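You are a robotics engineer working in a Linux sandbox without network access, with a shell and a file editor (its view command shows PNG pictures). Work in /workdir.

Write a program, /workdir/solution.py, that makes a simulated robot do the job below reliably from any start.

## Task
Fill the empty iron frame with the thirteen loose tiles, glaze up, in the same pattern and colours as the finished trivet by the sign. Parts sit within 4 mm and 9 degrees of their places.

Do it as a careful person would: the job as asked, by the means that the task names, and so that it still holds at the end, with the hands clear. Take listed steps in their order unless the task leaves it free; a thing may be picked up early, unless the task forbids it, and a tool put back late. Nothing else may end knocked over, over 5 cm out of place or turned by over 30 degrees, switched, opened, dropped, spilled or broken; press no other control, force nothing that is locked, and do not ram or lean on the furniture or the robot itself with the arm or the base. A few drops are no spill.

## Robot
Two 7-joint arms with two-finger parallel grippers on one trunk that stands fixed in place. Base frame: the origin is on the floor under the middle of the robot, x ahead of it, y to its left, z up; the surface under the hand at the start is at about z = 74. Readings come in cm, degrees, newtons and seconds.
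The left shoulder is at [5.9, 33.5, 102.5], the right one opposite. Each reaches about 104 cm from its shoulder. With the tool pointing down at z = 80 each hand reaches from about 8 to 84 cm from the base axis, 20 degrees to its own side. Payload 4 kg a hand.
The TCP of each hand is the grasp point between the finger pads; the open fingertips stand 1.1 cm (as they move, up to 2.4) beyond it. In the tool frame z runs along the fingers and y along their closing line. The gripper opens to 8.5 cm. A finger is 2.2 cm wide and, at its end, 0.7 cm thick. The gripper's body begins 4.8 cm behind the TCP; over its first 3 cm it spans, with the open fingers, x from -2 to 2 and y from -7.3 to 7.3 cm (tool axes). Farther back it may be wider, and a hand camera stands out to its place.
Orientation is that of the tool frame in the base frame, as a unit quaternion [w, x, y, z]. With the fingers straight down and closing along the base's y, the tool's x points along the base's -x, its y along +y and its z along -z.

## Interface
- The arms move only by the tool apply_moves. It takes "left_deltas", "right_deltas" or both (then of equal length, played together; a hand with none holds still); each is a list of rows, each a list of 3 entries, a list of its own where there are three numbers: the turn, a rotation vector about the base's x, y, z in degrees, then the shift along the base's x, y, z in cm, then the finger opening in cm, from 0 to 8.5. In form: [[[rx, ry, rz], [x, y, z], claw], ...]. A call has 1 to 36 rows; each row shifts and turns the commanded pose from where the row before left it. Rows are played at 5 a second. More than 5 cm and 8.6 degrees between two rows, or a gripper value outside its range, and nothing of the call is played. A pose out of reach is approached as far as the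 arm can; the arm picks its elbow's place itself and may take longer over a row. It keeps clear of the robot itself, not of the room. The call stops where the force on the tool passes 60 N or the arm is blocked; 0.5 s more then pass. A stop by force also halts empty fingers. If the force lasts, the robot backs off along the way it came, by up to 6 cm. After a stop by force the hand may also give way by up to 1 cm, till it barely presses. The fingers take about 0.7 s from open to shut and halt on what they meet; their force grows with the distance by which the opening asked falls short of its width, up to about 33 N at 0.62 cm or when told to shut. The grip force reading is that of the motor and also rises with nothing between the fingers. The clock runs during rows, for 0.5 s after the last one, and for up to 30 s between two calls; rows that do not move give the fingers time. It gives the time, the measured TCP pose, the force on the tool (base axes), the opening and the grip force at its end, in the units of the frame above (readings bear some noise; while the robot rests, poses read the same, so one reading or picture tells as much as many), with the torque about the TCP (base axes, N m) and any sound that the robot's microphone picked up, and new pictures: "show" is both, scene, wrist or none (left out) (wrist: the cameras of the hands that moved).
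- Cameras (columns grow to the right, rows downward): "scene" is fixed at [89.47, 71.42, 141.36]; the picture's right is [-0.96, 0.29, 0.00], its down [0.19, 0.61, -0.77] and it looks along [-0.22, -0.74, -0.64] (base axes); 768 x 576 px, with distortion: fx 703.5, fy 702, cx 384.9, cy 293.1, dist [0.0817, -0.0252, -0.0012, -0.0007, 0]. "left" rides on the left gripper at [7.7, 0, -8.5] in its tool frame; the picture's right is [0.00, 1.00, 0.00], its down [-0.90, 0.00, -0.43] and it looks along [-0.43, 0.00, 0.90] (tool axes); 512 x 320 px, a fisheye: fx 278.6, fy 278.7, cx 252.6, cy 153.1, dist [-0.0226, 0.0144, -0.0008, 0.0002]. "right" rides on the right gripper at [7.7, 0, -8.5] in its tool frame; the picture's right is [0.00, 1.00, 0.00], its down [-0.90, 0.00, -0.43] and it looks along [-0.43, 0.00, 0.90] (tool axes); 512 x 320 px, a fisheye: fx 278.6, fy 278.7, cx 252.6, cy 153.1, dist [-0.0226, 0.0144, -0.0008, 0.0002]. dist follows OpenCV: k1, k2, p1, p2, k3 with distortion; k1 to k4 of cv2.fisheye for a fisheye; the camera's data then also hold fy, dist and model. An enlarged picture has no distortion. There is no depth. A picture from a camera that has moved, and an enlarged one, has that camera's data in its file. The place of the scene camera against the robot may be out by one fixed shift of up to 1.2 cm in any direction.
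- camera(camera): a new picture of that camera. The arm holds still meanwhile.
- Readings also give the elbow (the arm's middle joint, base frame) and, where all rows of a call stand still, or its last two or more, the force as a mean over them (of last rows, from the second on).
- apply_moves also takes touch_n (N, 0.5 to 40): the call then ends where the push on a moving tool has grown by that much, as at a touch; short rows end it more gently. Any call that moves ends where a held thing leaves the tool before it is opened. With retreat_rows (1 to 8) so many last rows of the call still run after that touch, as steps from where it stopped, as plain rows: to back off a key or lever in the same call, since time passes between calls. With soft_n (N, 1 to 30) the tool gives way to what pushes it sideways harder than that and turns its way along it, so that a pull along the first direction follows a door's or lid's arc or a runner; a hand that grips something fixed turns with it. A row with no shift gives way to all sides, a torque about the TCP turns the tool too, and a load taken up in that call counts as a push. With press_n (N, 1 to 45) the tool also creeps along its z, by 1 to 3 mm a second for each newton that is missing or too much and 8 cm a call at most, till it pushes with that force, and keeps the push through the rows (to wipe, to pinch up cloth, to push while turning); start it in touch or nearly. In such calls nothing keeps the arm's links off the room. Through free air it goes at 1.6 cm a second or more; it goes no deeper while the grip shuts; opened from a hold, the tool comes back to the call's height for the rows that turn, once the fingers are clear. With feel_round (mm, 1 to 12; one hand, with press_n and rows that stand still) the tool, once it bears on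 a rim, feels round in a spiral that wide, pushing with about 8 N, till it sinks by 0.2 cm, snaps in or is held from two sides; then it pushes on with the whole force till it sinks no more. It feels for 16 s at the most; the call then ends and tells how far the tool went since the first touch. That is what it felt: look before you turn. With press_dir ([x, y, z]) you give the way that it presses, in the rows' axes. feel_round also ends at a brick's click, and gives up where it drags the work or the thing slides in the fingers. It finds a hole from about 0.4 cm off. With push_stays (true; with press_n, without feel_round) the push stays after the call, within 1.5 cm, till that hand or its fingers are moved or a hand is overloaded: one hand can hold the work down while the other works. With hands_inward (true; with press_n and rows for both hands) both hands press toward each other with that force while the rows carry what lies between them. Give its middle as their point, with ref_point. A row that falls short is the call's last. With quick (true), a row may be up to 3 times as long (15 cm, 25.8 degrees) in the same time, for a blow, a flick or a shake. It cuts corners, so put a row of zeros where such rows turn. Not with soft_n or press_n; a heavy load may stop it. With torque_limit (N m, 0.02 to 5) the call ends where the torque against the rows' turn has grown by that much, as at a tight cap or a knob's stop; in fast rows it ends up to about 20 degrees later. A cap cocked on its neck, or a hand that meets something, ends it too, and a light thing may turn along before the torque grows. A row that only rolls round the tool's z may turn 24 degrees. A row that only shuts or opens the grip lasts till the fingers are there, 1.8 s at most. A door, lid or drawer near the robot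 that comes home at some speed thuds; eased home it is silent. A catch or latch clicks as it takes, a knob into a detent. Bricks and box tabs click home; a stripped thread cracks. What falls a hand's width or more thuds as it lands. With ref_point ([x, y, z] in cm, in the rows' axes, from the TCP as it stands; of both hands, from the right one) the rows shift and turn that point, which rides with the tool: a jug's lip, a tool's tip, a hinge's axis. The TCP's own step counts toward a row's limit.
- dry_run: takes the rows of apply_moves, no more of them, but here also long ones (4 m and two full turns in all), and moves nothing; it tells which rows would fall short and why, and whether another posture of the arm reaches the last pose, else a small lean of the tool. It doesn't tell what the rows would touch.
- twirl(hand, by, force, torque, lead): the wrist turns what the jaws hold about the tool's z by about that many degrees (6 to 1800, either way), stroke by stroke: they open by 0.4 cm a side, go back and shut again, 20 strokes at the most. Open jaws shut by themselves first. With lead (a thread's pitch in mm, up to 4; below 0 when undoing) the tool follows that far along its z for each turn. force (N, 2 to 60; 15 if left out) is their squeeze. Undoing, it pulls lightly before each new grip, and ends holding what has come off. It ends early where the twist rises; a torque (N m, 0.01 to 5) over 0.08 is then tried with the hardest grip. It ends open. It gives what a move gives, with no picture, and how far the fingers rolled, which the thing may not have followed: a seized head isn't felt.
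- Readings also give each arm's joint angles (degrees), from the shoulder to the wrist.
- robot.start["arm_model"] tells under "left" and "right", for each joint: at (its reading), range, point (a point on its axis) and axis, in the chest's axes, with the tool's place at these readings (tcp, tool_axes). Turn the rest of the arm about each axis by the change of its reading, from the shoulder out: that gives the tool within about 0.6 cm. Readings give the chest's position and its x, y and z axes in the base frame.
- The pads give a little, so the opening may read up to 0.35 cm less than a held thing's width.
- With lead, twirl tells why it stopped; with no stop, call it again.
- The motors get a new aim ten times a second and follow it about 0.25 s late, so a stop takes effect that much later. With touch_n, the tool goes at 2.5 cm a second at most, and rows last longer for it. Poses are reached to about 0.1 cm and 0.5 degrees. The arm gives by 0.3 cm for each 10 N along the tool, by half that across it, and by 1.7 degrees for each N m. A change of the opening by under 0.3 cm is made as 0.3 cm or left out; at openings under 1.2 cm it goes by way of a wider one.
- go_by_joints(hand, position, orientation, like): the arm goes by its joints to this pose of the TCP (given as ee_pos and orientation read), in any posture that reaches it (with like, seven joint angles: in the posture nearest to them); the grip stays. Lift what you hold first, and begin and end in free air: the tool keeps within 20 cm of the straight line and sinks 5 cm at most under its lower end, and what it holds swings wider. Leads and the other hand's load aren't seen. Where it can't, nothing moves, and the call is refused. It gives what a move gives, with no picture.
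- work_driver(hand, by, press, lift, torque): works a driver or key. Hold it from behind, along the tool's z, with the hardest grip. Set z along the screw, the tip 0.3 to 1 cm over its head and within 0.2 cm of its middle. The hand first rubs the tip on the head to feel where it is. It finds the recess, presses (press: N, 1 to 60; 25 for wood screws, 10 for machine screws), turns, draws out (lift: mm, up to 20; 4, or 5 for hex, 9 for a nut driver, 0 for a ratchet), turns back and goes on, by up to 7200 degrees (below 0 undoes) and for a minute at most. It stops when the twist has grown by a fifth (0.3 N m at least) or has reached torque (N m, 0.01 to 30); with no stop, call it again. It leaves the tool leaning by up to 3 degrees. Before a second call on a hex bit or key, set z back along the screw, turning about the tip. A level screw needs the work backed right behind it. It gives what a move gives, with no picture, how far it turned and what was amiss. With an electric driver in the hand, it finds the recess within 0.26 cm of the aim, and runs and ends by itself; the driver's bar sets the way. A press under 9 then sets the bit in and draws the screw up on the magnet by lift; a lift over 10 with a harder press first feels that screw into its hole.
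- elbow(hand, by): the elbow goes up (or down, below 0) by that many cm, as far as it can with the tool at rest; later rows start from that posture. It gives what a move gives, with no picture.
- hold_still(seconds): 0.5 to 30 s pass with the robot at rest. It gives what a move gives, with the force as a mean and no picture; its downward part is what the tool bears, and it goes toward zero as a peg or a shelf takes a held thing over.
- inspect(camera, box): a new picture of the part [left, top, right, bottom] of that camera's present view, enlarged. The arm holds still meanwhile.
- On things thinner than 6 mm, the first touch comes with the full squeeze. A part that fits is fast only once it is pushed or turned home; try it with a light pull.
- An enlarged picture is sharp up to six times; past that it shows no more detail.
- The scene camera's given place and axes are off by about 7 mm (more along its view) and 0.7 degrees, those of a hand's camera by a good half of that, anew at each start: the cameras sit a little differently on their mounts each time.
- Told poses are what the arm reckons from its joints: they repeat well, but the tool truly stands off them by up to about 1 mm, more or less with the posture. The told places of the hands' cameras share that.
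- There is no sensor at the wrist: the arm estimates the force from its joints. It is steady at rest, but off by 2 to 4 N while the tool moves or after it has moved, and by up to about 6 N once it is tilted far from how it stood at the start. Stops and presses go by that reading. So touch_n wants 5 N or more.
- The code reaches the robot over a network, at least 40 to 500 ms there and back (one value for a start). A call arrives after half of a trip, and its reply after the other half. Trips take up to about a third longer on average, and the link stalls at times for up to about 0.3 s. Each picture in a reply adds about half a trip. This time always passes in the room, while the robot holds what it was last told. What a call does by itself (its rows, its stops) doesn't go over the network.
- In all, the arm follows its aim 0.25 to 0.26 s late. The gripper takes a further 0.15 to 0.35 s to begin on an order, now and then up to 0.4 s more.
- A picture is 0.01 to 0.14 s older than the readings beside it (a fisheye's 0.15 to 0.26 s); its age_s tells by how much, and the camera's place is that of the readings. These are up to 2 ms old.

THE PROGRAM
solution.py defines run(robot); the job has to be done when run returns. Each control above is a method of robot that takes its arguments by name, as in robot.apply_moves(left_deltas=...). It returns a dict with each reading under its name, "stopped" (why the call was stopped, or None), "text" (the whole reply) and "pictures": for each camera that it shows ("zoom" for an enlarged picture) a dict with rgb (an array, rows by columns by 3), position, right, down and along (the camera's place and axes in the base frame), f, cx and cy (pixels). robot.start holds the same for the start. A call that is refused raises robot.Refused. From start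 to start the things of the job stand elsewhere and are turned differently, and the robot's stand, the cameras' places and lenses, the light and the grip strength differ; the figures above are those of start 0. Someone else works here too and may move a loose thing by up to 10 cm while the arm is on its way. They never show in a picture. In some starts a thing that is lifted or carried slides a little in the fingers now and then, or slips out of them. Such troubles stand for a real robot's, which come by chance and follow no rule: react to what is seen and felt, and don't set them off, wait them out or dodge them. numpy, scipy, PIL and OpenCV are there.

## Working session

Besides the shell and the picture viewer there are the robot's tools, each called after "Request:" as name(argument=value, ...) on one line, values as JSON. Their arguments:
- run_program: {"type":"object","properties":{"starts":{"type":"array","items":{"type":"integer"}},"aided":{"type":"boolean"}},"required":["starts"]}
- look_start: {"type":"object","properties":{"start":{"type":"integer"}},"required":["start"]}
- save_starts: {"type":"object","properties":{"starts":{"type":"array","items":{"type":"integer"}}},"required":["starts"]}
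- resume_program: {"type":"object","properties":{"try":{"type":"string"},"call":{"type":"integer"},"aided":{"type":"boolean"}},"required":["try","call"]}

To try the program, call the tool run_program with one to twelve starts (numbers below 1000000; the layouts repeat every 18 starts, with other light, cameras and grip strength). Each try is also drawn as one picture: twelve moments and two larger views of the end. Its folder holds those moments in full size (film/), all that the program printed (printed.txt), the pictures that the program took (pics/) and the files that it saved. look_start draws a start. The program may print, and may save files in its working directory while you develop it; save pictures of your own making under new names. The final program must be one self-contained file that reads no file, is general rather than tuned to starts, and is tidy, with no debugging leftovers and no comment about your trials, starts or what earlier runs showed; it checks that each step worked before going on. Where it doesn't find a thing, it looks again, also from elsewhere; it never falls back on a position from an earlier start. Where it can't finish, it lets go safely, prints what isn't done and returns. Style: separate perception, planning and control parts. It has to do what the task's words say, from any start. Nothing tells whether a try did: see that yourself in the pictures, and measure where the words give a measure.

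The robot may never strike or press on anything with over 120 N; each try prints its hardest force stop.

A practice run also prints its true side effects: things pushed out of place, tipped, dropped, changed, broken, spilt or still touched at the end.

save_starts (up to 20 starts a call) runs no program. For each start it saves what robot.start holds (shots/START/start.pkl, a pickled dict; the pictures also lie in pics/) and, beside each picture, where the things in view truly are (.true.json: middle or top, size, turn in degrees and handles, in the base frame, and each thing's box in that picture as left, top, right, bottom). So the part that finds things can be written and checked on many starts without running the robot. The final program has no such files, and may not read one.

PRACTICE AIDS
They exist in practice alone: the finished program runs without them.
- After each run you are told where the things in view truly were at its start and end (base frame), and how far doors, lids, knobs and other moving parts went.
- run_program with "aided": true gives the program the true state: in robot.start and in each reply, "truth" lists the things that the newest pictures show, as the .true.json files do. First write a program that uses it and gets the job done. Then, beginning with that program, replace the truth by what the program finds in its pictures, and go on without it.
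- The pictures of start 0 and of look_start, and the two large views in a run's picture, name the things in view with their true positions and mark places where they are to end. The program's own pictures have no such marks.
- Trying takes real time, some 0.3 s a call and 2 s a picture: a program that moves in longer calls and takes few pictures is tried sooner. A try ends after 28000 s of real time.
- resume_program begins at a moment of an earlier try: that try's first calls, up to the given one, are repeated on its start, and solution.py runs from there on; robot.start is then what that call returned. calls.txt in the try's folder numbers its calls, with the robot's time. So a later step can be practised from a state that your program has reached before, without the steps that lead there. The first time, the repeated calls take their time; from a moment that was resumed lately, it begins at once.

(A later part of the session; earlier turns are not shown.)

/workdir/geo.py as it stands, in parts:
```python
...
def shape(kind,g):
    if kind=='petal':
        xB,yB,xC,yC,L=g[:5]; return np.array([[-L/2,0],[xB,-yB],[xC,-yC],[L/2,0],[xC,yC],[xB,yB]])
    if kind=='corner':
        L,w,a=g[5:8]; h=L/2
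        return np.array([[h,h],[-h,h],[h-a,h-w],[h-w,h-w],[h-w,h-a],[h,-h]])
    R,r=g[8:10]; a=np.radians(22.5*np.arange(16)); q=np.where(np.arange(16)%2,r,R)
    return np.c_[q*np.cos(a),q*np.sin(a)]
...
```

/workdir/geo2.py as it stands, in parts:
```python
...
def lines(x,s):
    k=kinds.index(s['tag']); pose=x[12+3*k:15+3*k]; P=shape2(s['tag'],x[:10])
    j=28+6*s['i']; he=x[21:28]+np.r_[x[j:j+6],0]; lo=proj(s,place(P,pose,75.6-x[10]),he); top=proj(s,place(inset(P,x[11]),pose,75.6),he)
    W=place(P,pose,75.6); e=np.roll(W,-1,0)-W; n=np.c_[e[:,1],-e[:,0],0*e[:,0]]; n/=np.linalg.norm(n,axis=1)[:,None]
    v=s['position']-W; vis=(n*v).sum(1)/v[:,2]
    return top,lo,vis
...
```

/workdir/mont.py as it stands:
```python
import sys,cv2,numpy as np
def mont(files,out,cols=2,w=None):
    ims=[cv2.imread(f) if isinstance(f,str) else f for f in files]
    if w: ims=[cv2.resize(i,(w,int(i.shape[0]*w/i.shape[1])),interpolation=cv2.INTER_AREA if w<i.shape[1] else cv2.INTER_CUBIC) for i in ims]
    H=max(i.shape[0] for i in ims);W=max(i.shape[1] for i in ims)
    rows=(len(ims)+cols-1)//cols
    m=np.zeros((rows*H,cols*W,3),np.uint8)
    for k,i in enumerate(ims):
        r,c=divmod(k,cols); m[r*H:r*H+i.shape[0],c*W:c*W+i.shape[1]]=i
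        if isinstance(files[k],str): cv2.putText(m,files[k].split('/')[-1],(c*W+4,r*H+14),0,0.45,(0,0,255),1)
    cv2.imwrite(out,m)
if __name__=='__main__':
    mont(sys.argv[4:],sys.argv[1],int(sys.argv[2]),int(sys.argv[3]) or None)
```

```bash
cd /workdir; cut -c1-230 runs/005_start0/printed.txt | sed 's/ J \[.*\]//; s/stopped in row.*/STOP/; s/move left //' | grep -v -E "^zoom|^ +STOP"
```

```text
t 5.9 cmd [ 49.  18. 100.] err [-0.08 -0.11 -0.04] [-0.05 -0.18  0.22] w 8.53 0.1 F [0.1, -0.3, -1.5] None
wide survey 298.8 255.0 336.7
move right t 11.9 cmd [ 49. -18. 100.] err [-0.05 -0.17  0.  ] [0.2  0.18 0.16] w 8.53 0.1 F [0.1, 0.1, 1.5] None
wide survey 298.8 255.0 336.7
move right t 14.3 cmd [ 72. -15. 100.] err [-0.14 -0.17 -0.05] [-0.14  0.04  0.09] w 8.53 0.2 F [-0.6, 0.3, 0.9] None
wide survey 298.8 255.0 336.7
t 16.8 cmd [ 72.  18. 100.] err [-0.13 -0.05 -0.03] [-0.14 -0.18  0.09] w 8.53 0.1 F [-0.1, -0.2, -1.2] None
wide survey 298.8 255.0 336.7
move right t 19.4 cmd [ 45. -35. 100.] err [-0.18 -0.18  0.06] [ 0.23 -0.11 -0.23] w 8.53 0.0 F [0.5, -1.2, -0.1] None
t 22.1 cmd [55.   48.   80.25] err [-0.12 -0.09  0.06] [0. 0. 0.] w 3.72 0.1 F [1.1, 0.1, 0.3] None
t 23.3 cmd [55.   48.   77.25] err [-0.11 -0.12 -0.  ] [ 0.23  0.11 -0.  ] w 3.72 0.0 F [1.3, -0.4, 0.2] None
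t 26.9 cmd [55.   48.   75.25] err [-0.15 -0.08  1.02] [ 0.11  0.11 -0.  ] w 3.72 0.2 F [1.6, -0.1, 1.3] STOP
t 27.7 cmd [54.85 47.92 79.27] err [ 0.   -0.02 -0.02] [0.23 0.   0.  ] w 3.72 0.0 F [0.5, 0.7, -1.1] None
t 28.8 cmd [54.81 48.   80.41] err [ 0.02  0.02 -0.02] [ 0.12  0.24 -0.1 ] w 3.72 0.0 F [1.6, 0.5, -0.5] None
t 30.0 cmd [54.81 48.   77.41] err [-0.02 -0.01 -0.05] [-0.11 -0.1  -0.01] w 3.72 0.0 F [1.6, 0.4, -0.8] None
t 33.5 cmd [54.81 48.   75.41] err [ 0.01 -0.03  1.01] [-0.11  0.02 -0.01] w 3.72 0.0 F [1.3, 1.3, 0.2] STOP
t 34.3 cmd [54.82 47.97 79.42] err [0.01 0.05 0.04] [-0.11 -0.1  -0.01] w 3.72 0.1 F [1.4, -0.2, -2.0] None
t 35.5 cmd [54.61 48.   80.49] err [ 0.07  0.04 -0.01] [0.23 0.08 0.04] w 3.72 0.1 F [0.7, -1.5, -2.4] None
t 36.7 cmd [54.61 48.   77.49] err [ 0.01  0.02 -0.  ] [-0.11 -0.15 -0.02] w 3.72 0.1 F [-0.7, -0.6, -1.0] None
t 40.2 cmd [54.61 48.   75.49] err [0.01 0.   1.01] [-0.11  0.08 -0.02] w 3.72 0.0 F [-0.3, -0.8, 0.1] STOP
t 41.0 cmd [54.62 48.   79.5 ] err [0.   0.06 0.  ] [ 0.   -0.04  0.  ] w 3.72 0.2 F [0.1, -0.9, -1.5] None
t 42.2 cmd [54.39 48.   80.5 ] err [-0.    0.01 -0.01] [-0.14 -0.02  0.08] w 3.72 0.1 F [-1.3, -1.2, -2.2] None
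t 43.4 cmd [54.39 48.   77.5 ] err [-0.01  0.04 -0.08] [-0.22  0.09 -0.06] w 3.72 0.0 F [0.6, 0.4, -1.6] None
t 46.8 cmd [54.39 48.   75.5 ] err [-0.01  0.06  1.03] [-0.14  0.09  0.08] w 3.72 0.0 F [-0.1, -1.6, -1.3] STOP
t 47.6 cmd [54.38 48.06 79.53] err [ 0.02  0.   -0.05] [-0.06 -0.02  0.22] w 3.72 0.1 F [-1.0, -1.7, -1.7] None
t 48.6 cmd [54.16 48.   80.43] err [ 0.05 -0.01 -0.  ] [ 0.11 -0.13  0.04] w 3.72 0.0 F [0.5, -1.4, -2.1] None
t 49.9 cmd [54.16 48.   77.43] err [ 0.02 -0.04 -0.05] [0.   0.01 0.  ] w 3.72 0.2 F [-0.3, -1.2, -1.7] None
t 53.3 cmd [54.16 48.   75.43] err [-0.   -0.02  1.01] [-0.04  0.01  0.11] w 3.72 0.2 F [-0.9, -2.5, -0.1] STOP
t 54.2 cmd [54.16 47.98 79.44] err [0.03 0.   0.02] [ 0.11 -0.13  0.04] w 3.72 0.1 F [-0.7, -1.1, -2.6] None
t 57.1 cmd [56.6  34.89 82.36] err [0.05 0.09 0.07] [0.   0.   0.45] w 3.32 0.1 F [0.0, 0.8, -0.8] None
t 58.4 cmd [56.6  34.89 79.86] err [-0.04 -0.    0.01] [-0.16  0.03  0.2 ] w 3.32 0.0 F [1.0, -0.7, -0.3] None
t 60.6 cmd [56.6  34.89 77.36] err [-0.04  0.01  0.03] [-0.16  0.03  0.2 ] w 3.32 0.0 F [1.2, 0.6, 0.4] None
t 62.8 cmd [56.6  34.89 77.36] err [-0.02  0.01  0.05] [-0.16  0.03  0.2 ] w 1.92 32.7 F [1.3, 0.4, 0.5] None
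t 64.8 cmd [56.6  34.89 81.56] err [-0.02 -0.    0.06] [-0.16  0.03  0.2 ] w 1.92 33.0 F [1.3, 2.1, -2.2] None
   truth corner tile [58.9, 34.1, 79.0] 71.0 0 [78.2, 79.8]
slot [64.46  8.54] 90.0
t 67.5 cmd [62.03  8.54 81.56] err [-0.09 -0.08 -0.01] [-0.08  0.08 -0.08] w 1.92 33.0 F [0.5, 1.0, -0.6] None
t 68.3 cmd [62.03  8.54 81.56] err [-0.09 -0.03  0.02] [-0.16  0.16 -0.08] w 1.92 32.7 F [0.4, 0.9, -0.5] None
t 69.1 cmd [62.03  8.54 81.56] err [-0.09 -0.03  0.01] [-0.16  0.16 -0.08] w 1.92 32.8 F [0.4, 0.8, -0.4] None
t 70.0 cmd [62.03  8.54 81.56] err [-0.09 -0.03  0.01] [-0.16  0.16 -0.08] w 1.92 33.4 F [0.4, 0.8, -0.4] None
   truth corner tile [64.4, 8.5, 79.0] 90.0 0 [78.2, 79.8]
t 71.7 cmd [62.03  8.54 80.76] err [-0.05  0.02  0.01] [-0.16  0.16 -0.08] w 1.92 32.7 F [0.5, 0.7, -1.1] None
t 72.9 cmd [62.03  8.54 80.26] err [-0.03  0.   -0.  ] [-0.16  0.16 -0.08] w 1.92 32.8 F [0.3, 0.2, -0.3] None
t 75.0 cmd [62.03  8.54 78.79] err [0.   0.04 0.03] [-0.16  0.16 -0.08] w 1.92 33.1 F [2.0, -0.8, -0.6] None
t 76.2 cmd [62.03  8.54 78.79] err [-0.02 -0.03  0.07] [0.16 0.   0.  ] w 2.65 0.0 F [1.8, -0.9, -0.9] None
t 78.0 cmd [62.03  8.54 82.79] err [-0.01 -0.07  0.06] [0.16 0.   0.  ] w 2.65 0.0 F [0.6, 0.3, -1.7] None
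   truth corner tile [64.4, 8.4, 76.2] 90.0 0 [75.4, 77.0]
t 79.7 cmd [66.83 18.83 82.26] err [0.04 0.01 0.11] [-0.22  0.05  0.29] w 5.04 0.0 F [1.2, -0.3, -0.3] None
t 80.9 cmd [66.83 18.83 79.76] err [-0.03 -0.04  0.  ] [ 0.03 -0.01 -0.13] w 5.04 0.0 F [2.3, -0.5, 1.3] None
t 83.2 cmd [66.83 18.83 77.26] err [-0.05 -0.04  0.08] [ 0.03 -0.01 -0.13] w 5.04 0.0 F [1.5, -0.2, 0.7] None
t 85.3 cmd [66.83 18.83 77.26] err [-0.04 -0.04  0.11] [ 0.11  0.07 -0.11] w 3.64 32.2 F [1.4, -0.3, 0.7] None
t 87.3 cmd [66.83 18.83 81.46] err [-0.02 -0.03  0.08] [ 0.11  0.07 -0.11] w 3.64 32.2 F [1.2, -0.5, -1.8] None
   truth blue petal tile [66.8, 19.6, 79.0] 57.0 0 [78.2, 79.8]
slot [71.22440692  1.77559308] -45.0
t 91.0 cmd [70.58  1.99 81.46] err [-0.02 -0.07  0.05] [-0.04 -0.04  0.08] w 3.64 31.5 F [0.1, 0.9, -1.5] None
t 91.8 cmd [70.58  1.99 81.46] err [-0.03 -0.09  0.09] [-0.06 -0.04  0.19] w 3.64 32.2 F [0.2, 0.9, -1.5] None
t 92.7 cmd [70.58  1.99 81.46] err [-0.03 -0.09  0.08] [-0.06 -0.04  0.19] w 3.64 31.7 F [0.2, 0.8, -1.5] None
t 93.5 cmd [70.58  1.99 81.46] err [-0.03 -0.09  0.08] [-0.06 -0.04  0.19] w 3.64 31.5 F [0.1, 0.8, -1.5] None
   truth blue petal tile [71.4, 1.7, 79.0] -45.0 0 [78.2, 79.8]
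t 95.2 cmd [70.58  1.99 80.66] err [-0.02 -0.11  0.04] [ 0.06 -0.06  0.21] w 3.64 31.9 F [-0.6, 0.6, -0.1] None
t 96.4 cmd [70.58  1.99 80.16] err [ 0.02 -0.11  0.06] [-0.06 -0.04  0.19] w 3.64 31.8 F [-0.2, 0.5, 0.6] None
t 97.9 cmd [70.58  1.99 79.56] err [ 0.03 -0.13  0.05] [ 0.06 -0.06  0.21] w 3.64 32.3 F [-0.5, 0.0, 1.4] None
t 99.3 cmd [70.58  1.99 79.56] err [ 0.03 -0.13  0.05] [-0.06 -0.04  0.19] w 4.33 0.0 F [-0.6, -0.1, 1.7] None
t 101.2 cmd [70.58  1.99 83.56] err [-0.   -0.1   0.08] [-0.06 -0.04  0.19] w 4.33 0.1 F [0.8, -0.1, -0.6] None
   truth blue petal tile [71.4, 1.8, 76.2] -49.0 0 [75.4, 77.0]
t 103.5 cmd [58.01 21.22 82.31] err [-0.   -0.1   0.02] [-0.26 -0.32 -0.26] w 5.0 0.0 F [0.9, 0.8, -0.4] None
t 104.7 cmd [58.01 21.22 79.81] err [ 0.01 -0.12 -0.  ] [-0.13 -0.22 -0.14] w 5.0 0.0 F [0.8, 0.9, 0.4] None
t 107.0 cmd [58.01 21.22 77.31] err [ 0.06 -0.17  0.02] [-0.13 -0.22 -0.14] w 5.0 0.0 F [1.0, 1.0, 0.4] None
t 109.1 cmd [58.01 21.22 77.31] err [ 0.03 -0.17  0.06] [-0.13 -0.22 -0.14] w 3.64 32.4 F [0.9, 0.8, -0.3] None
t 111.2 cmd [58.01 21.22 81.51] err [ 0.06 -0.09  0.04] [-0.13 -0.22 -0.14] w 3.64 31.9 F [1.4, 0.8, -0.2] None
   truth green petal tile [58.3, 21.0, 79.0] 13.0 0 [78.2, 79.8]
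slot [68.    9.56] 90.0
t 114.2 cmd [67.8   9.21 81.51] err [ 0.05 -0.13  0.01] [ 0.13 -0.19 -0.09] w 3.64 31.8 F [2.6, 1.2, 0.1] None
t 115.0 cmd [67.8   9.21 81.51] err [ 0.03 -0.15  0.01] [ 0.13 -0.19 -0.09] w 3.64 32.1 F [2.6, 1.6, -0.6] None
t 115.9 cmd [67.8   9.21 81.51] err [ 0.03 -0.15  0.01] [ 0.13 -0.19 -0.09] w 3.64 31.9 F [2.7, 1.6, -0.6] None
t 116.7 cmd [67.8   9.21 81.51] err [ 0.03 -0.15  0.01] [ 0.13 -0.19 -0.09] w 3.64 31.5 F [2.8, 1.6, -0.5] None
   truth green petal tile [68.1, 9.3, 79.0] 90.0 0 [78.1, 79.8]
t 118.4 cmd [67.8   9.21 80.71] err [ 0.04 -0.13  0.03] [ 0.13 -0.19 -0.09] w 3.64 32.1 F [2.7, 1.1, -0.3] None
t 119.7 cmd [67.8   9.21 80.21] err [ 0.04 -0.13  0.05] [ 0.13 -0.19 -0.09] w 3.64 31.7 F [2.3, 0.9, 0.4] None
t 121.3 cmd [67.8   9.21 79.36] err [ 0.01 -0.1  -0.  ] [ 0.13 -0.19 -0.09] w 3.64 32.1 F [2.3, 0.4, 0.4] None
t 122.6 cmd [67.8   9.21 79.36] err [ 0.02 -0.1   0.04] [ 0.13 -0.19 -0.09] w 4.33 0.1 F [2.3, 0.4, 0.8] None
t 124.4 cmd [67.8   9.21 83.36] err [ 0.01 -0.09  0.04] [ 0.13 -0.19 -0.18] w 4.33 0.0 F [2.4, -0.9, -0.1] None
   truth green petal tile [68.0, 9.3, 76.2] 92.0 0 [75.4, 77.0]
t 125.9 cmd [67.83  9.21 83.36] err [-0.02 -0.09  0.04] [ 0.13 -0.19 -0.09] w 4.33 0.0 F [2.5, -0.8, -0.1] None
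t 126.9 cmd [67.86  9.21 83.36] err [ 0.05 -0.13  0.03] [ 0.13 -0.19 -0.09] w 4.33 0.1 F [2.0, -0.5, -0.9] None
t 128.0 cmd [67.91  9.21 83.36] err [ 0.   -0.13  0.04] [ 0.13 -0.19 -0.09] w 4.33 0.0 F [2.1, -0.5, -0.8] None
t 129.0 cmd [67.91  9.24 83.36] err [ 0.   -0.16  0.04] [ 0.13 -0.19 -0.09] w 4.33 0.1 F [2.1, -0.6, -0.8] None
t 130.0 cmd [67.91  9.27 83.36] err [ 0.02 -0.07  0.03] [ 0.13 -0.19 -0.09] w 4.33 0.1 F [1.8, -0.7, -0.6] None
t 131.1 cmd [67.91  9.32 83.36] err [ 0.02 -0.13  0.03] [ 0.13 -0.19 -0.09] w 4.33 0.0 F [1.7, -0.7, -0.5] None
t 132.1 cmd [67.91  9.27 83.36] err [ 0.02 -0.08  0.03] [ 0.13 -0.19 -0.09] w 4.33 0.0 F [1.8, -0.7, -0.5] None
t 133.1 cmd [67.86  9.27 83.36] err [ 0.07 -0.08  0.03] [ 0.13 -0.19 -0.09] w 4.33 0.1 F [1.7, -0.7, -0.5] None
t 134.2 cmd [67.76  9.17 83.36] err [ 0.03 -0.08  0.05] [ 0.13 -0.19 -0.09] w 4.33 0.1 F [2.0, -0.2, -0.4] None
```

```bash
cd /workdir; python3 - <<'EOF'
import pickle,cv2
from mont import mont
S=pickle.load(open('runs/005_start0/shots.pkl','rb'))
print([(i,s['tag'],s['f']) for i,s in enumerate(S)])
g=lambda i:S[i]['rgb'][:,:,::-1]
mont([g(i) for i in (0,1,2,3)],'tmp/a.png',4,400)
mont([g(i) for i in (4,6,7,9,10,12,13,14,18,19,20,21)],'tmp/b.png',4,400)
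EOF
```

```text
[(0, 'survey', 298.8), (1, 'survey', 298.8), (2, 'survey', 298.8), (3, 'survey', 298.8), (4, 'pre', 564.1), (5, 'held', 464.4), (6, 'held', 460.7), (7, 'frame', 346.4), (8, 'placed', 670.0), (9, 'frame', 379.2), (10, 'pre', 584.7), (11, 'held', 899.8), (12, 'held', 898.2), (13, 'frame', 387.9), (14, 'placed', 1294.5), (15, 'frame', 438.8), (16, 'pre', 575.1), (17, 'held', 892.4), (18, 'held', 881.5), (19, 'frame', 389.8), (20, 'placed', 1248.5), (21, 'frame', 432.0)]
```

View /workdir/tmp/a.png

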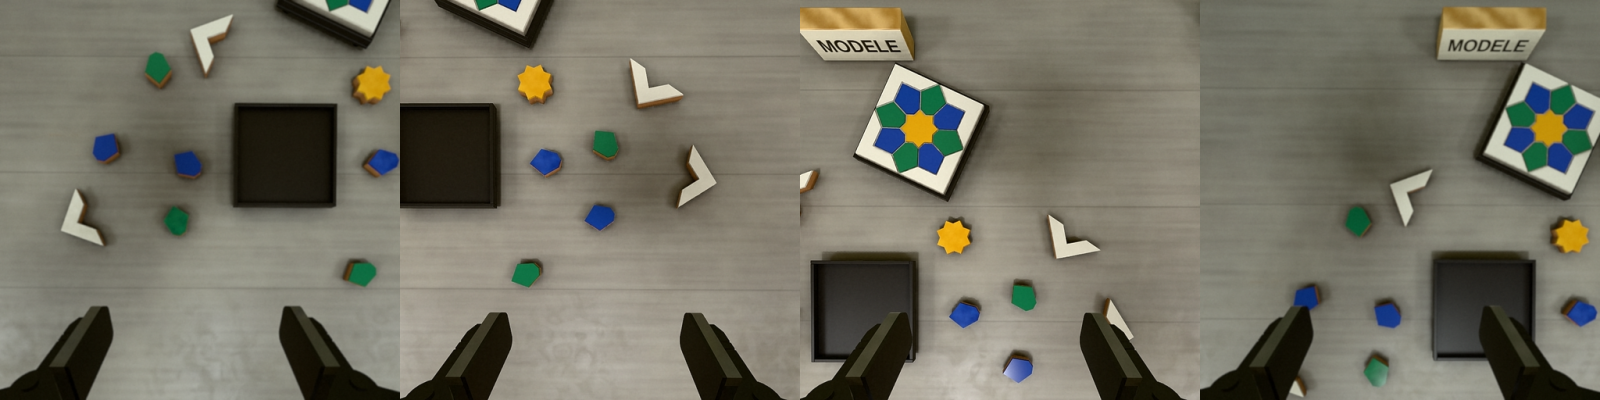

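View /workdir/tmp/b.png

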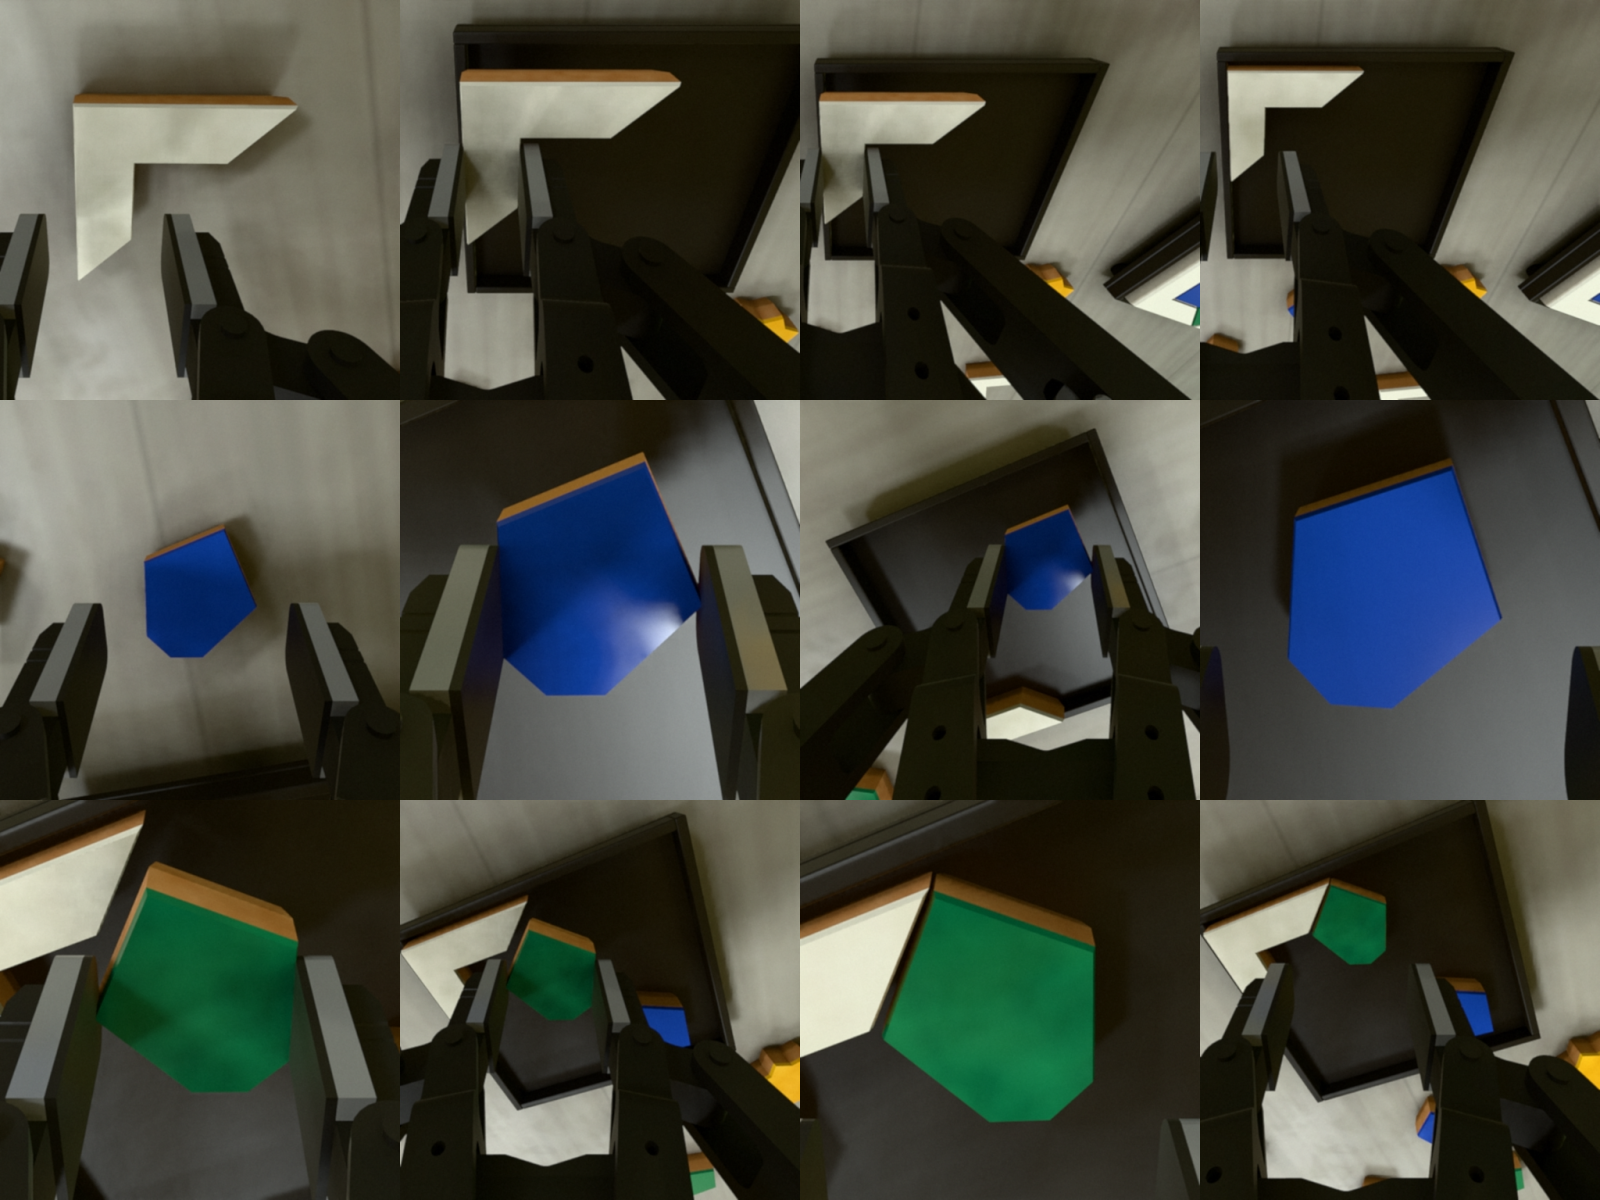

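```bash
mkdir -p /workdir/src; cd /workdir/src; cat > a_geometry.py <<'EOF'
"""Fill the empty iron frame with the thirteen loose tiles, in the pattern of the finished trivet.

Lengths are in cm and angles in degrees. A pose is a 4 x 4 matrix in the base frame.
The file has five parts: geometry, perception, planning, control and the job itself.
"""
import itertools
from dataclasses import dataclass, field

import cv2
import numpy as np
from scipy.ndimage import gaussian_filter1d, maximum_filter, maximum_filter1d
from scipy.optimize import least_squares, linear_sum_assignment
from scipy.spatial.transform import Rotation

# ======================================================================================
# Geometry: poses, the parts and the hand
# ======================================================================================


def rigid(rotation=None, position=(0.0, 0.0, 0.0)):
    pose = np.eye(4)
    if rotation is not None:
        pose[:3, :3] = rotation
    pose[:3, 3] = position
    return pose


def turn(rotation_vector):
    return Rotation.from_rotvec(rotation_vector, degrees=True).as_matrix()


def turn_vector(rotation):
    return Rotation.from_matrix(rotation).as_rotvec(degrees=True)


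def flat_pose(x, y, z, yaw):
    return rigid(turn([0, 0, yaw]), (x, y, z))


def shifted(pose, shift):
    return rigid(pose[:3, :3], pose[:3, 3] + shift)


def raised(pose, height):
    return shifted(pose, [0.0, 0.0, height])


def transform(pose, points):
    return np.asarray(points, float) @ pose[:3, :3].T + pose[:3, 3]


def yaw_of(pose):
    return np.degrees(np.arctan2(pose[1, 0] - pose[0, 1], pose[0, 0] + pose[1, 1]))


def tilt_of(pose):
    return np.degrees(np.arccos(np.clip(pose[2, 2], -1.0, 1.0)))


def levelled(pose, z):
    return flat_pose(pose[0, 3], pose[1, 3], z, yaw_of(pose))


def wrap(angle, period=360.0):
    return (angle + period / 2) % period - period / 2


def apart(pose, other):
    """Horizontal distance between two poses."""
    return float(np.linalg.norm(pose[:2, 3] - other[:2, 3]))


def polar(radius, angle):
    return radius * np.array([np.cos(np.radians(angle)), np.sin(np.radians(angle))])


def at_height(points, z):
    return np.column_stack([points, np.full(len(points), z)])


def inset(outline, distance):
    """A counter-clockwise outline with each side moved inward."""
    sides = np.roll(outline, -1, axis=0) - outline
    inward = sides[:, ::-1] * [-1, 1] / np.linalg.norm(sides, axis=1)[:, None]
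    before = np.roll(inward, 1, axis=0)
    return outline + distance * (inward + before) / (1 + (inward * before).sum(axis=1))[:, None]


# The pattern is an eight-fold rosette in a square. Heights count from the table.
PATTERN_HALF = 7.0
STAR_RADIUS = 2.8
JOINT = 0.12
TILE_HEIGHT = 1.6
GLAZE_HEIGHT, GLAZE_BEVEL = 0.2, 0.05
FRAME_HALF, RIM_WIDTH = 7.56, 0.5
FRAME_UNDERSIDE, FRAME_FLOOR, FRAME_RIM = 1.0, 1.4, 2.3
MOSAIC_TOP = FRAME_FLOOR + TILE_HEIGHT


class Shape:
    """A flat part, with its origin in its top face. `upper` and `lower` are its two sharpest rims."""

    def __init__(self, name, outline, upper, band, period, spacing):
        self.name, self.outline, self.period = name, outline, period
        self.upper, self.lower = at_height(upper, 0.0), at_height(outline, -band)
        self.radius = np.linalg.norm(outline, axis=1).max()
        marks = []
        for start, end, low in zip(self.upper, np.roll(self.upper, -1, axis=0), self.lower):
            length = np.linalg.norm(end - start)
            along = (end - start) / length
            count = max(2, int(length / spacing))
            for place in 0.12 + (np.arange(count) + 0.5) * (length - 0.24) / count:
                point = start + place * along
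                marks.append((point, low + along * ((point - low) @ along), along, (length - 0.24) / count))
        self.upper_marks, self.lower_marks, self.mark_directions, self.mark_lengths = map(np.array, zip(*marks))


def tile_shape(name, cell, origin, period):
    outline = inset(np.array(cell), JOINT / 2) - origin
    return Shape(name, outline, inset(outline, GLAZE_BEVEL), GLAZE_HEIGHT, period, 0.4)


def square(half):
    return half * np.array([[1.0, 1.0], [-1.0, 1.0], [-1.0, -1.0], [1.0, -1.0]])


NOTCH_RATIO = np.cos(np.pi / 4) / np.cos(np.pi / 8)
PETAL_ORIGIN, CORNER_ORIGIN = np.array([4.45, 0.0]), np.array([4.8, 4.8])
STAR = tile_shape("star", [polar(STAR_RADIUS * (1 if k % 2 else NOTCH_RATIO), 22.5 * k) for k in range(16)], 0.0, 45)
PETAL = tile_shape("petal", [polar(STAR_RADIUS * NOTCH_RATIO, 0), polar(STAR_RADIUS, -22.5),
                             polar(PATTERN_HALF * NOTCH_RATIO, -22.5), polar(PATTERN_HALF, 0),
                             polar(PATTERN_HALF * NOTCH_RATIO, 22.5), polar(STAR_RADIUS, 22.5)], PETAL_ORIGIN, 360)
CORNER = tile_shape("corner", [(PATTERN_HALF, PATTERN_HALF), polar(PATTERN_HALF, 90),
                               polar(PATTERN_HALF * NOTCH_RATIO, 67.5), polar(PATTERN_HALF, 45),
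                               polar(PATTERN_HALF * NOTCH_RATIO, 22.5), polar(PATTERN_HALF, 0)], CORNER_ORIGIN, 360)
FRAME = Shape("frame", square(FRAME_HALF), square(FRAME_HALF), FRAME_RIM - FRAME_UNDERSIDE, 90, 0.8)
TILE_SHAPES = (CORNER, STAR, PETAL)


def place_in_frame(origin, yaw):
    return flat_pose(0, 0, MOSAIC_TOP - FRAME_RIM, yaw) @ flat_pose(*origin, 0, 0)


PAD_HALF = 1.1
CAMERA_IN_TOOL = rigid(turn([0, -25.45, 0]) @ turn([0, 0, 90]), (7.7, 0.0, -8.5))


def fingertip_depth(opening):
    """How far the fingertips stand beyond the TCP."""
    return float(np.interp(opening, [0, 2, 3, 4, 5, 6, 8.5], [2.37, 2.36, 2.33, 2.22, 2.08, 1.87, 1.05]))


def tool_rotation(heading, lean):
    """Fingers down and closing level; `heading` is the camera's side, toward which the fingers lean."""
    return turn([0, 0, heading]) @ turn([0, -lean, 0]) @ turn([180, 0, 0])


def heading_of(tool):
    return np.degrees(np.arctan2(tool[0, 1], -tool[1, 1]))


def hand_boxes(opening):
    """Boxes (low corner, high corner) in the tool frame that hold the fingers and the gripper's body."""
    tip, gap = fingertip_depth(opening), opening / 2
    boxes = [((-3.8, -4.3, -14.0), (3.8, 4.3, -6.5)), ((-2.0, -7.3, -9.0), (2.0, 7.3, -4.8))]
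    for x, inner, outer, near, far in ((1.15, gap + 0.05, gap + 0.8, tip - 4.0, tip),
                                       (1.2, gap + 0.6, gap + 1.5, tip - 4.0, tip - 1.2),
                                       (2.0, max(gap - 0.7, 0.0), gap + 3.0, -7.0, tip - 3.6),
                                       (1.5, gap + 2.0, min(gap + 5.0, 7.3), -7.0, tip - 5.0)):
        boxes += [((-x, inner, near), (x, outer, far)), ((-x, -outer, near), (x, -inner, far))]
    return np.array(boxes)


EOF
cat > b_perception.py <<'EOF'
# ======================================================================================
# Perception
# ======================================================================================

# Spread of a first guess along x, y, z (cm) and about them (degrees).
LYING = (1.0, 1.0, 0.02, 0.05, 0.05, 10.0)
LEVEL = (1.0, 1.0, 0.1, 0.1, 0.1, 10.0)
FREE = (1.0, 1.0, 1.0, 10.0, 10.0, 10.0)


class View:
    """An enlarged picture of a hand's camera, with the camera's corrected pose."""

    def __init__(self, picture, mount, opening):
        axes = np.column_stack([picture[name] for name in ("right", "down", "along")])
        self.told = rigid(Rotation.from_matrix(axes).as_matrix(), picture["position"])
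        self.pose = self.told @ mount
        self.focal, self.centre = picture["f"], np.array([picture["cx"], picture["cy"]])
        self.rgb = np.asarray(picture["rgb"], np.float32)
        self.opening = opening

    def project(self, points, pose=None):
        pose = self.pose if pose is None else pose
        local = (points - pose[:3, 3]) @ pose[:3, :3]
        return self.centre + self.focal * local[..., :2] / np.maximum(local[..., 2:], 1e-3)

    def pixels_per_cm(self, point):
        return self.focal / max((point - self.pose[:3, 3]) @ self.pose[:3, 2], 1.0)

    def sample(self, pixels, image=None):
        image = self.rgb if image is None else image
        return cv2.remap(image, pixels.astype(np.float32), None, cv2.INTER_LINEAR, borderMode=cv2.BORDER_REPLICATE)

    def sees(self, points):
        """Which points lie in the picture and are not behind the hand."""
        pixels = self.project(points)
        inside = np.all((pixels > 3) & (pixels < np.array(self.rgb.shape[1::-1]) - 4), axis=1)
        to_tool = CAMERA_IN_TOOL @ np.linalg.inv(self.told)
        eye = transform(to_tool, self.pose[:3, 3])
        rays = transform(to_tool, points) - eye + 1e-9
        cuts = (hand_boxes(self.opening)[None] - eye) / rays[:, None, None]
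        enter, leave = cuts.min(axis=2).max(axis=2), cuts.max(axis=2).min(axis=2)
        return inside & ~((enter < leave) & (enter < 1) & (leave > 0)).any(axis=1)

    def from_above(self, origin, size, z, step):
        """The level plane at height z as a picture whose columns run along x and rows along y."""
        columns, rows = np.meshgrid(np.arange(size[0]), np.arange(size[1]))
        points = np.dstack([origin[0] + step * columns, origin[1] + step * rows, np.full(rows.shape, z)])
        shrink = step * self.pixels_per_cm(points[size[1] // 2, size[0] // 2])
        return self.sample(self.project(points), cv2.GaussianBlur(self.rgb, (0, 0), max(0.4 * shrink, 0.3)))


@dataclass
class Fit:
    """A shape laid over a picture: `support` is the share of its visible outline that lies on edges."""
    shape: Shape
    pose: np.ndarray
    support: float
    seen: float
    colour: str = None


def edge_offsets(view, shape, pose, reach):
    """For each mark on the outline: its point, outward normal, the best edge along it, and that edge's strength."""
    upper, lower = transform(pose, shape.upper_marks), transform(pose, shape.lower_marks)
    half_runs = shape.mark_directions @ pose[:3, :3].T * shape.mark_lengths[:, None] / 2
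    runs = (view.project(upper + half_runs) - view.project(upper - half_runs)) / 2
    normals = runs[:, ::-1] * [-1, 1] / np.maximum(np.linalg.norm(runs, axis=1), 1e-6)[:, None]
    bands = ((view.project(lower) - view.project(upper)) * normals).sum(axis=1).clip(0.0, 60.0)
    if shape is FRAME:
        upper, bands = np.where(bands[:, None] > 0, lower, upper), np.zeros(len(bands))

    scale = view.pixels_per_cm(pose[:3, 3])
    span, inner = int(2 * max(reach * scale, 1.5)), int(2 * max(0.15 * scale, 2.0))
    lead, extra = span + inner + 12, int(2 * bands.max()) + 6
    steps = np.arange(-lead, span + extra + 1) / 2
    pixels = (view.project(upper)[:, None, None] + steps[None, None, :, None] * normals[:, None, None]
              + np.linspace(-1, 1, 7)[None, :, None, None] * runs[:, None, None])
    profiles = view.sample(pixels.reshape(-1, len(steps), 2)).reshape(len(upper), 7, len(steps), 3).mean(axis=1)
    slopes = gaussian_filter1d(profiles, 1.4, axis=1, order=1) * 2 / (profiles.mean(axis=2, keepdims=True) + 40)
    slopes = np.maximum(slopes.sum(axis=2), 0) / 1.7 if shape is FRAME else np.linalg.norm(slopes, axis=2)
    edges = slopes / (slopes + 0.15)

    window = np.arange(lead - span, lead + span + 1)
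    response = edges[:, window]
    if shape is not FRAME:
        second = np.array([np.interp(window + 2 * band, np.arange(len(steps)), row) for band, row in zip(bands, edges)])
        clutter = maximum_filter1d(edges, inner, axis=1)[:, window - 7 - inner // 2]
        response = (response + second - clutter) / 2
    response = response - 0.03 * np.linspace(-1, 1, len(window)) ** 2
    best = response[:, 1:-1].argmax(axis=1) + 1
    before, peak, after = (response[np.arange(len(best)), best + k] for k in (-1, 0, 1))
    fraction = ((after - before) / (2 * np.maximum(2 * peak - before - after, 1e-6))).clip(-1, 1)
    is_peak = (peak >= before) & (peak >= after)
    return upper, normals, steps[window[best]] + fraction / 2, np.where(is_peak, peak, 0.0)


def fit_outline(view, shape, guess, spread, reach=0.3):
    """Move a shape from a guess, at most about `reach` away, until its outline lies on the picture's edges."""
    pose, prior = guess.copy(), np.diag(1 / np.array(spread) ** 2)
    for width in (reach, 0.6 * reach, 0.3 * reach, 0.06, 0.04):
        points, normals, offsets, strengths = edge_offsets(view, shape, pose, width)
        visible = view.sees(points)
        usable = visible & (strengths > 0.12)
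        scale = view.pixels_per_cm(pose[:3, 3])
        moves = [np.eye(3)[k] for k in range(3)] + [np.cross(np.radians(np.eye(3)[k]), points - pose[:3, 3])
                                                    for k in range(3)]
        jacobian = np.column_stack([((view.project(points + 0.01 * move) - view.project(points)) * normals).sum(axis=1)
                                    for move in moves]) / 0.01
        drift = np.concatenate([pose[:3, 3] - guess[:3, 3], turn_vector(pose[:3, :3] @ guess[:3, :3].T)])
        step, tolerance = np.zeros(6), max(0.02 * scale, 0.8)
        for cutoff in np.geomspace(max(width * scale, tolerance), tolerance, 6):
            weights = usable / (1 + ((offsets - jacobian @ step) / cutoff) ** 2) ** 2 / tolerance ** 2
            step = np.linalg.solve((jacobian.T * weights) @ jacobian + prior,
                                   (jacobian.T * weights) @ offsets - prior @ drift)
        pose = rigid(turn(step[3:]) @ pose[:3, :3], pose[:3, 3] + step[:3])
    on_edge = usable & (np.abs(offsets - jacobian @ step) < 1.5 * tolerance)
    return Fit(shape, pose, on_edge.sum() / max(visible.sum(), 1), visible.mean())


def edge_directions(image):
    """Edge strength (0 to 1) at each pixel, as a complex number that turns twice as fast as the edge."""
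    level = cv2.GaussianBlur(image.mean(axis=2), (0, 0), 1.5)[..., None] + 40
    slope = (cv2.Sobel(image, -1, 1, 0) + 1j * cv2.Sobel(image, -1, 0, 1)) / (8 * level)
    tensor = (slope ** 2).sum(axis=2)
    directions = tensor / (np.abs(tensor) + 0.12 ** 2)
    return cv2.GaussianBlur(np.dstack([directions.real, directions.imag]).astype(np.float32), (0, 0), 0.7)


def match_outline(view, shape, centre, radius, z, step, yaws=None):
    """Level poses within about `radius` of `centre` where the shape's outline meets edges, best first."""
    margin = int(shape.radius / step) + 2
    count = 2 * int(radius / step) + 1
    origin = np.asarray(centre[:2]) - step * (count // 2 + margin)
    directions = edge_directions(view.from_above(origin, (count + 2 * margin,) * 2, z, step))
    across, diagonal = np.ascontiguousarray(directions[..., 0]), np.ascontiguousarray(directions[..., 1])
    if yaws is None:
        yaws = np.linspace(0, shape.period, int(np.radians(shape.period) * shape.radius / step / 1.5), endpoint=False)
    best, best_yaw = np.full((count, count), -1.0, np.float32), np.zeros((count, count))
    for yaw in yaws:
        cells = np.rint(shape.upper_marks[:, :2] @ turn([0, 0, yaw])[:2, :2].T / step).astype(int) + margin
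        angles = 2 * (np.arctan2(shape.mark_directions[:, 1], shape.mark_directions[:, 0]) + np.radians(yaw + 90))
        score = np.zeros((count, count), np.float32)
        for (column, row), cos, sin in zip(cells, np.cos(angles) / len(cells), np.sin(angles) / len(cells)):
            part = np.s_[row:row + count, column:column + count]
            score += np.float32(cos) * across[part] + np.float32(sin) * diagonal[part]
        better = score > best
        best[better], best_yaw[better] = score[better], yaw
    rows, columns = np.nonzero((best == maximum_filter(best, int(1.5 / step) | 1)) & (best > 0.3))
    return [(best[row, column], flat_pose(*(origin + step * (np.array([column, row]) + margin)), z, best_yaw[row, column]))
            for _, row, column in sorted(zip(-best[rows, columns], rows, columns))]


def face_colours(view, shape, pose):
    """The picture's colours at the visible points of a grid on a tile's top face."""
    grid = np.mgrid[-5:5:0.3, -5:5:0.3].reshape(2, -1).T
    contour = inset(shape.outline, 0.3).astype(np.float32)
    points = transform(pose, at_height(grid[[cv2.pointPolygonTest(contour, point, False) > 0 for point in grid]], 0.0))
    points = points[view.sees(points)]
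    return view.sample(view.project(points)[None])[0] if len(points) else np.zeros((0, 3), np.float32)


EOF
cd ..; cat > dev.py <<'EOF'
import pickle,cv2,numpy as np,glob,time,json
np.set_printoptions(precision=2,suppress=True,linewidth=170)
exec(''.join(open(f).read() for f in sorted(glob.glob('/workdir/src/[a-e]_*.py'))))
from mont import mont
def draw(view,fits,scale=1):
    im=cv2.resize(view.rgb[:,:,::-1].astype(np.uint8),None,fx=scale,fy=scale,interpolation=cv2.INTER_CUBIC)
    for f in fits:
        for marks,c in ((f.shape.upper_marks,(0,0,255)),(f.shape.lower_marks,(0,255,255))):
            P=transform(f.pose,marks); v=view.sees(P)
            for p,ok in zip(view.project(P),v):
                cv2.circle(im,tuple((((p+.5)*scale-.5)*16).clip(-1e5,1e5).round().astype(int)),14,c if ok else (255,0,255),-1,cv2.LINE_AA,4)
    return im
def desc(p): return '(%.2f %.2f %.2f yaw %.1f tilt %.1f)'%(*p[:3,3],yaw_of(p),tilt_of(p))
def truth_pose(t):
    n=t['name']; sh=FRAME if ('frame' in n or 'trivet' in n) else STAR if 'star' in n else PETAL if 'petal' in n else CORNER if 'corner' in n else None
    if sh is None: return None,None
    c=(sh.outline.max(0)+sh.outline.min(0))/2
    z=t['foot_top_z'][0]+FRAME_RIM if sh is FRAME else t['centre'][2]+.8
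    return sh,flat_pose(*t['centre'][:2],z,t['yaw'])@flat_pose(*-c,0,0)
EOF
cat > t1.py <<'EOF'
from dev import *
for sh in TILE_SHAPES:
    m=cv2.moments(sh.outline.astype(np.float32)); print(sh.name,m['m00'],m['m10']/m['m00'],m['m01']/m['m00'],len(sh.upper_marks),sh.outline.tolist() if sh is not STAR else '')
S=pickle.load(open('runs/005_start0/shots.pkl','rb'))
ims=[]
for i in range(4):
    s=S[i]; v=View(s,np.eye(4),8.5); fits=[]
    c=v.pose[:3,3]+[8,0,0]
    for sh in (FRAME,)+TILE_SHAPES:
        t=time.time(); z=76.3 if sh is FRAME else 75.6
        ms=match_outline(v,sh,c,27,z,0.2); t1=time.time()
        out=[]
        for sc,p in ms[:14]:
            f=fit_outline(v,sh,p,LYING,0.4); out.append('%.2f/%.2f'%(sc,f.support))
            if f.support>.6: fits.append(f)
        print(i,sh.name,len(ms),'%.2f %.2f'%(t1-t,time.time()-t1),' '.join(out))
    ims.append(draw(v,fits,1.5))
mont(ims,'tmp/a.png',2)
EOF
python3 t1.py
```

```text
corner 18.78095170169904 0.022472580224312377 0.022472580224312408 58 [[2.1400000000000006, 2.1400000000000006], [-4.655147186257613, 2.1400000000000006], [-2.7248946545634465, 0.20974746830583246], [0.20974746830583246, 0.20974746830583157], [0.20974746830583246, -2.7248946545634465], [2.1400000000000006, -4.655147186257614]]
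star 17.273727585046913 6.855717083084264e-17 8.56964635385533e-18 32 
petal 11.274346391289399 -0.011463605222821058 0.0 28 [[-2.2420292467379537, 0.0], [-1.8172152970845867, -1.0255915987384405], [0.4856694801896433, -1.9794777060679714], [2.4651471862576138, 0.0], [0.4856694801896433, 1.9794777060679714], [-1.8172152970845867, 1.0255915987384405]]
0 frame 2 0.80 0.06 0.88/1.00 0.31/0.26
0 corner 21 1.19 0.46 0.77/0.69 0.75/0.55 0.51/0.59 0.48/0.48 0.48/0.59 0.45/0.62 0.39/0.62 0.34/0.00 0.34/0.47 0.33/0.41 0.33/0.00 0.32/0.00 0.32/0.36 0.31/0.34
0 star 1 0.09 0.03 0.66/1.00
0 petal 19 0.36 0.34 0.78/1.00 0.76/1.00 0.74/1.00 0.72/1.00 0.70/1.00 0.45/0.00 0.44/0.00 0.41/1.00 0.40/1.00 0.40/0.57 0.40/0.64 0.36/0.68 0.35/0.36 0.35/0.00
1 frame 3 0.83 0.08 0.62/0.96 0.51/0.96 0.39/0.60
1 corner 19 1.08 0.37 0.78/0.90 0.73/0.67 0.65/0.74 0.51/0.67 0.50/0.66 0.47/0.69 0.34/0.55 0.34/0.00 0.33/0.53 0.32/0.34 0.32/0.00 0.32/0.55 0.32/0.55 0.31/0.47
1 star 1 0.09 0.03 0.66/1.00
1 petal 16 0.33 0.42 0.78/1.00 0.76/1.00 0.75/1.00 0.72/1.00 0.46/0.00 0.45/0.00 0.40/0.00 0.38/0.00 0.36/0.00 0.35/0.36 0.35/0.36 0.34/0.50 0.33/0.50 0.32/0.36
2 frame 7 0.91 0.20 0.74/0.78 0.59/0.92 0.56/0.98 0.43/0.83 0.43/0.51 0.33/0.61 0.32/0.55
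2 corner 43 1.39 0.52 0.75/0.88 0.75/0.48 0.73/0.52 0.72/0.59 0.70/0.45 0.52/0.72 0.49/0.68 0.49/0.59 0.47/0.57 0.47/0.64 0.46/0.64 0.40/0.53 0.39/0.00 0.39/0.52
2 star 2 0.10 0.07 0.75/0.50 0.72/1.00
2 petal 54 0.36 0.35 0.77/1.00 0.77/1.00 0.76/0.89 0.75/0.93 0.74/0.86 0.73/1.00 0.73/0.57 0.73/0.86 0.72/0.86 0.69/0.64 0.67/1.00 0.47/0.68 0.45/0.57 0.44/0.50
3 frame 5 0.86 0.12 0.66/0.79 0.63/0.76 0.38/0.51 0.34/0.50 0.31/0.36
3 corner 50 1.25 0.49 0.77/0.57 0.71/0.57 0.69/0.66 0.68/0.47 0.58/0.59 0.53/0.57 0.52/0.64 0.46/0.55 0.45/0.55 0.45/0.71 0.43/0.55 0.43/0.47 0.42/0.57 0.41/0.34
3 star 2 0.09 0.06 0.76/0.62 0.68/1.00
3 petal 54 0.37 0.37 0.78/1.00 0.78/1.00 0.78/1.00 0.77/1.00 0.77/1.00 0.77/1.00 0.75/1.00 0.75/0.93 0.74/1.00 0.70/1.00 0.53/0.57 0.51/0.96 0.46/0.61 0.44/0.46
```

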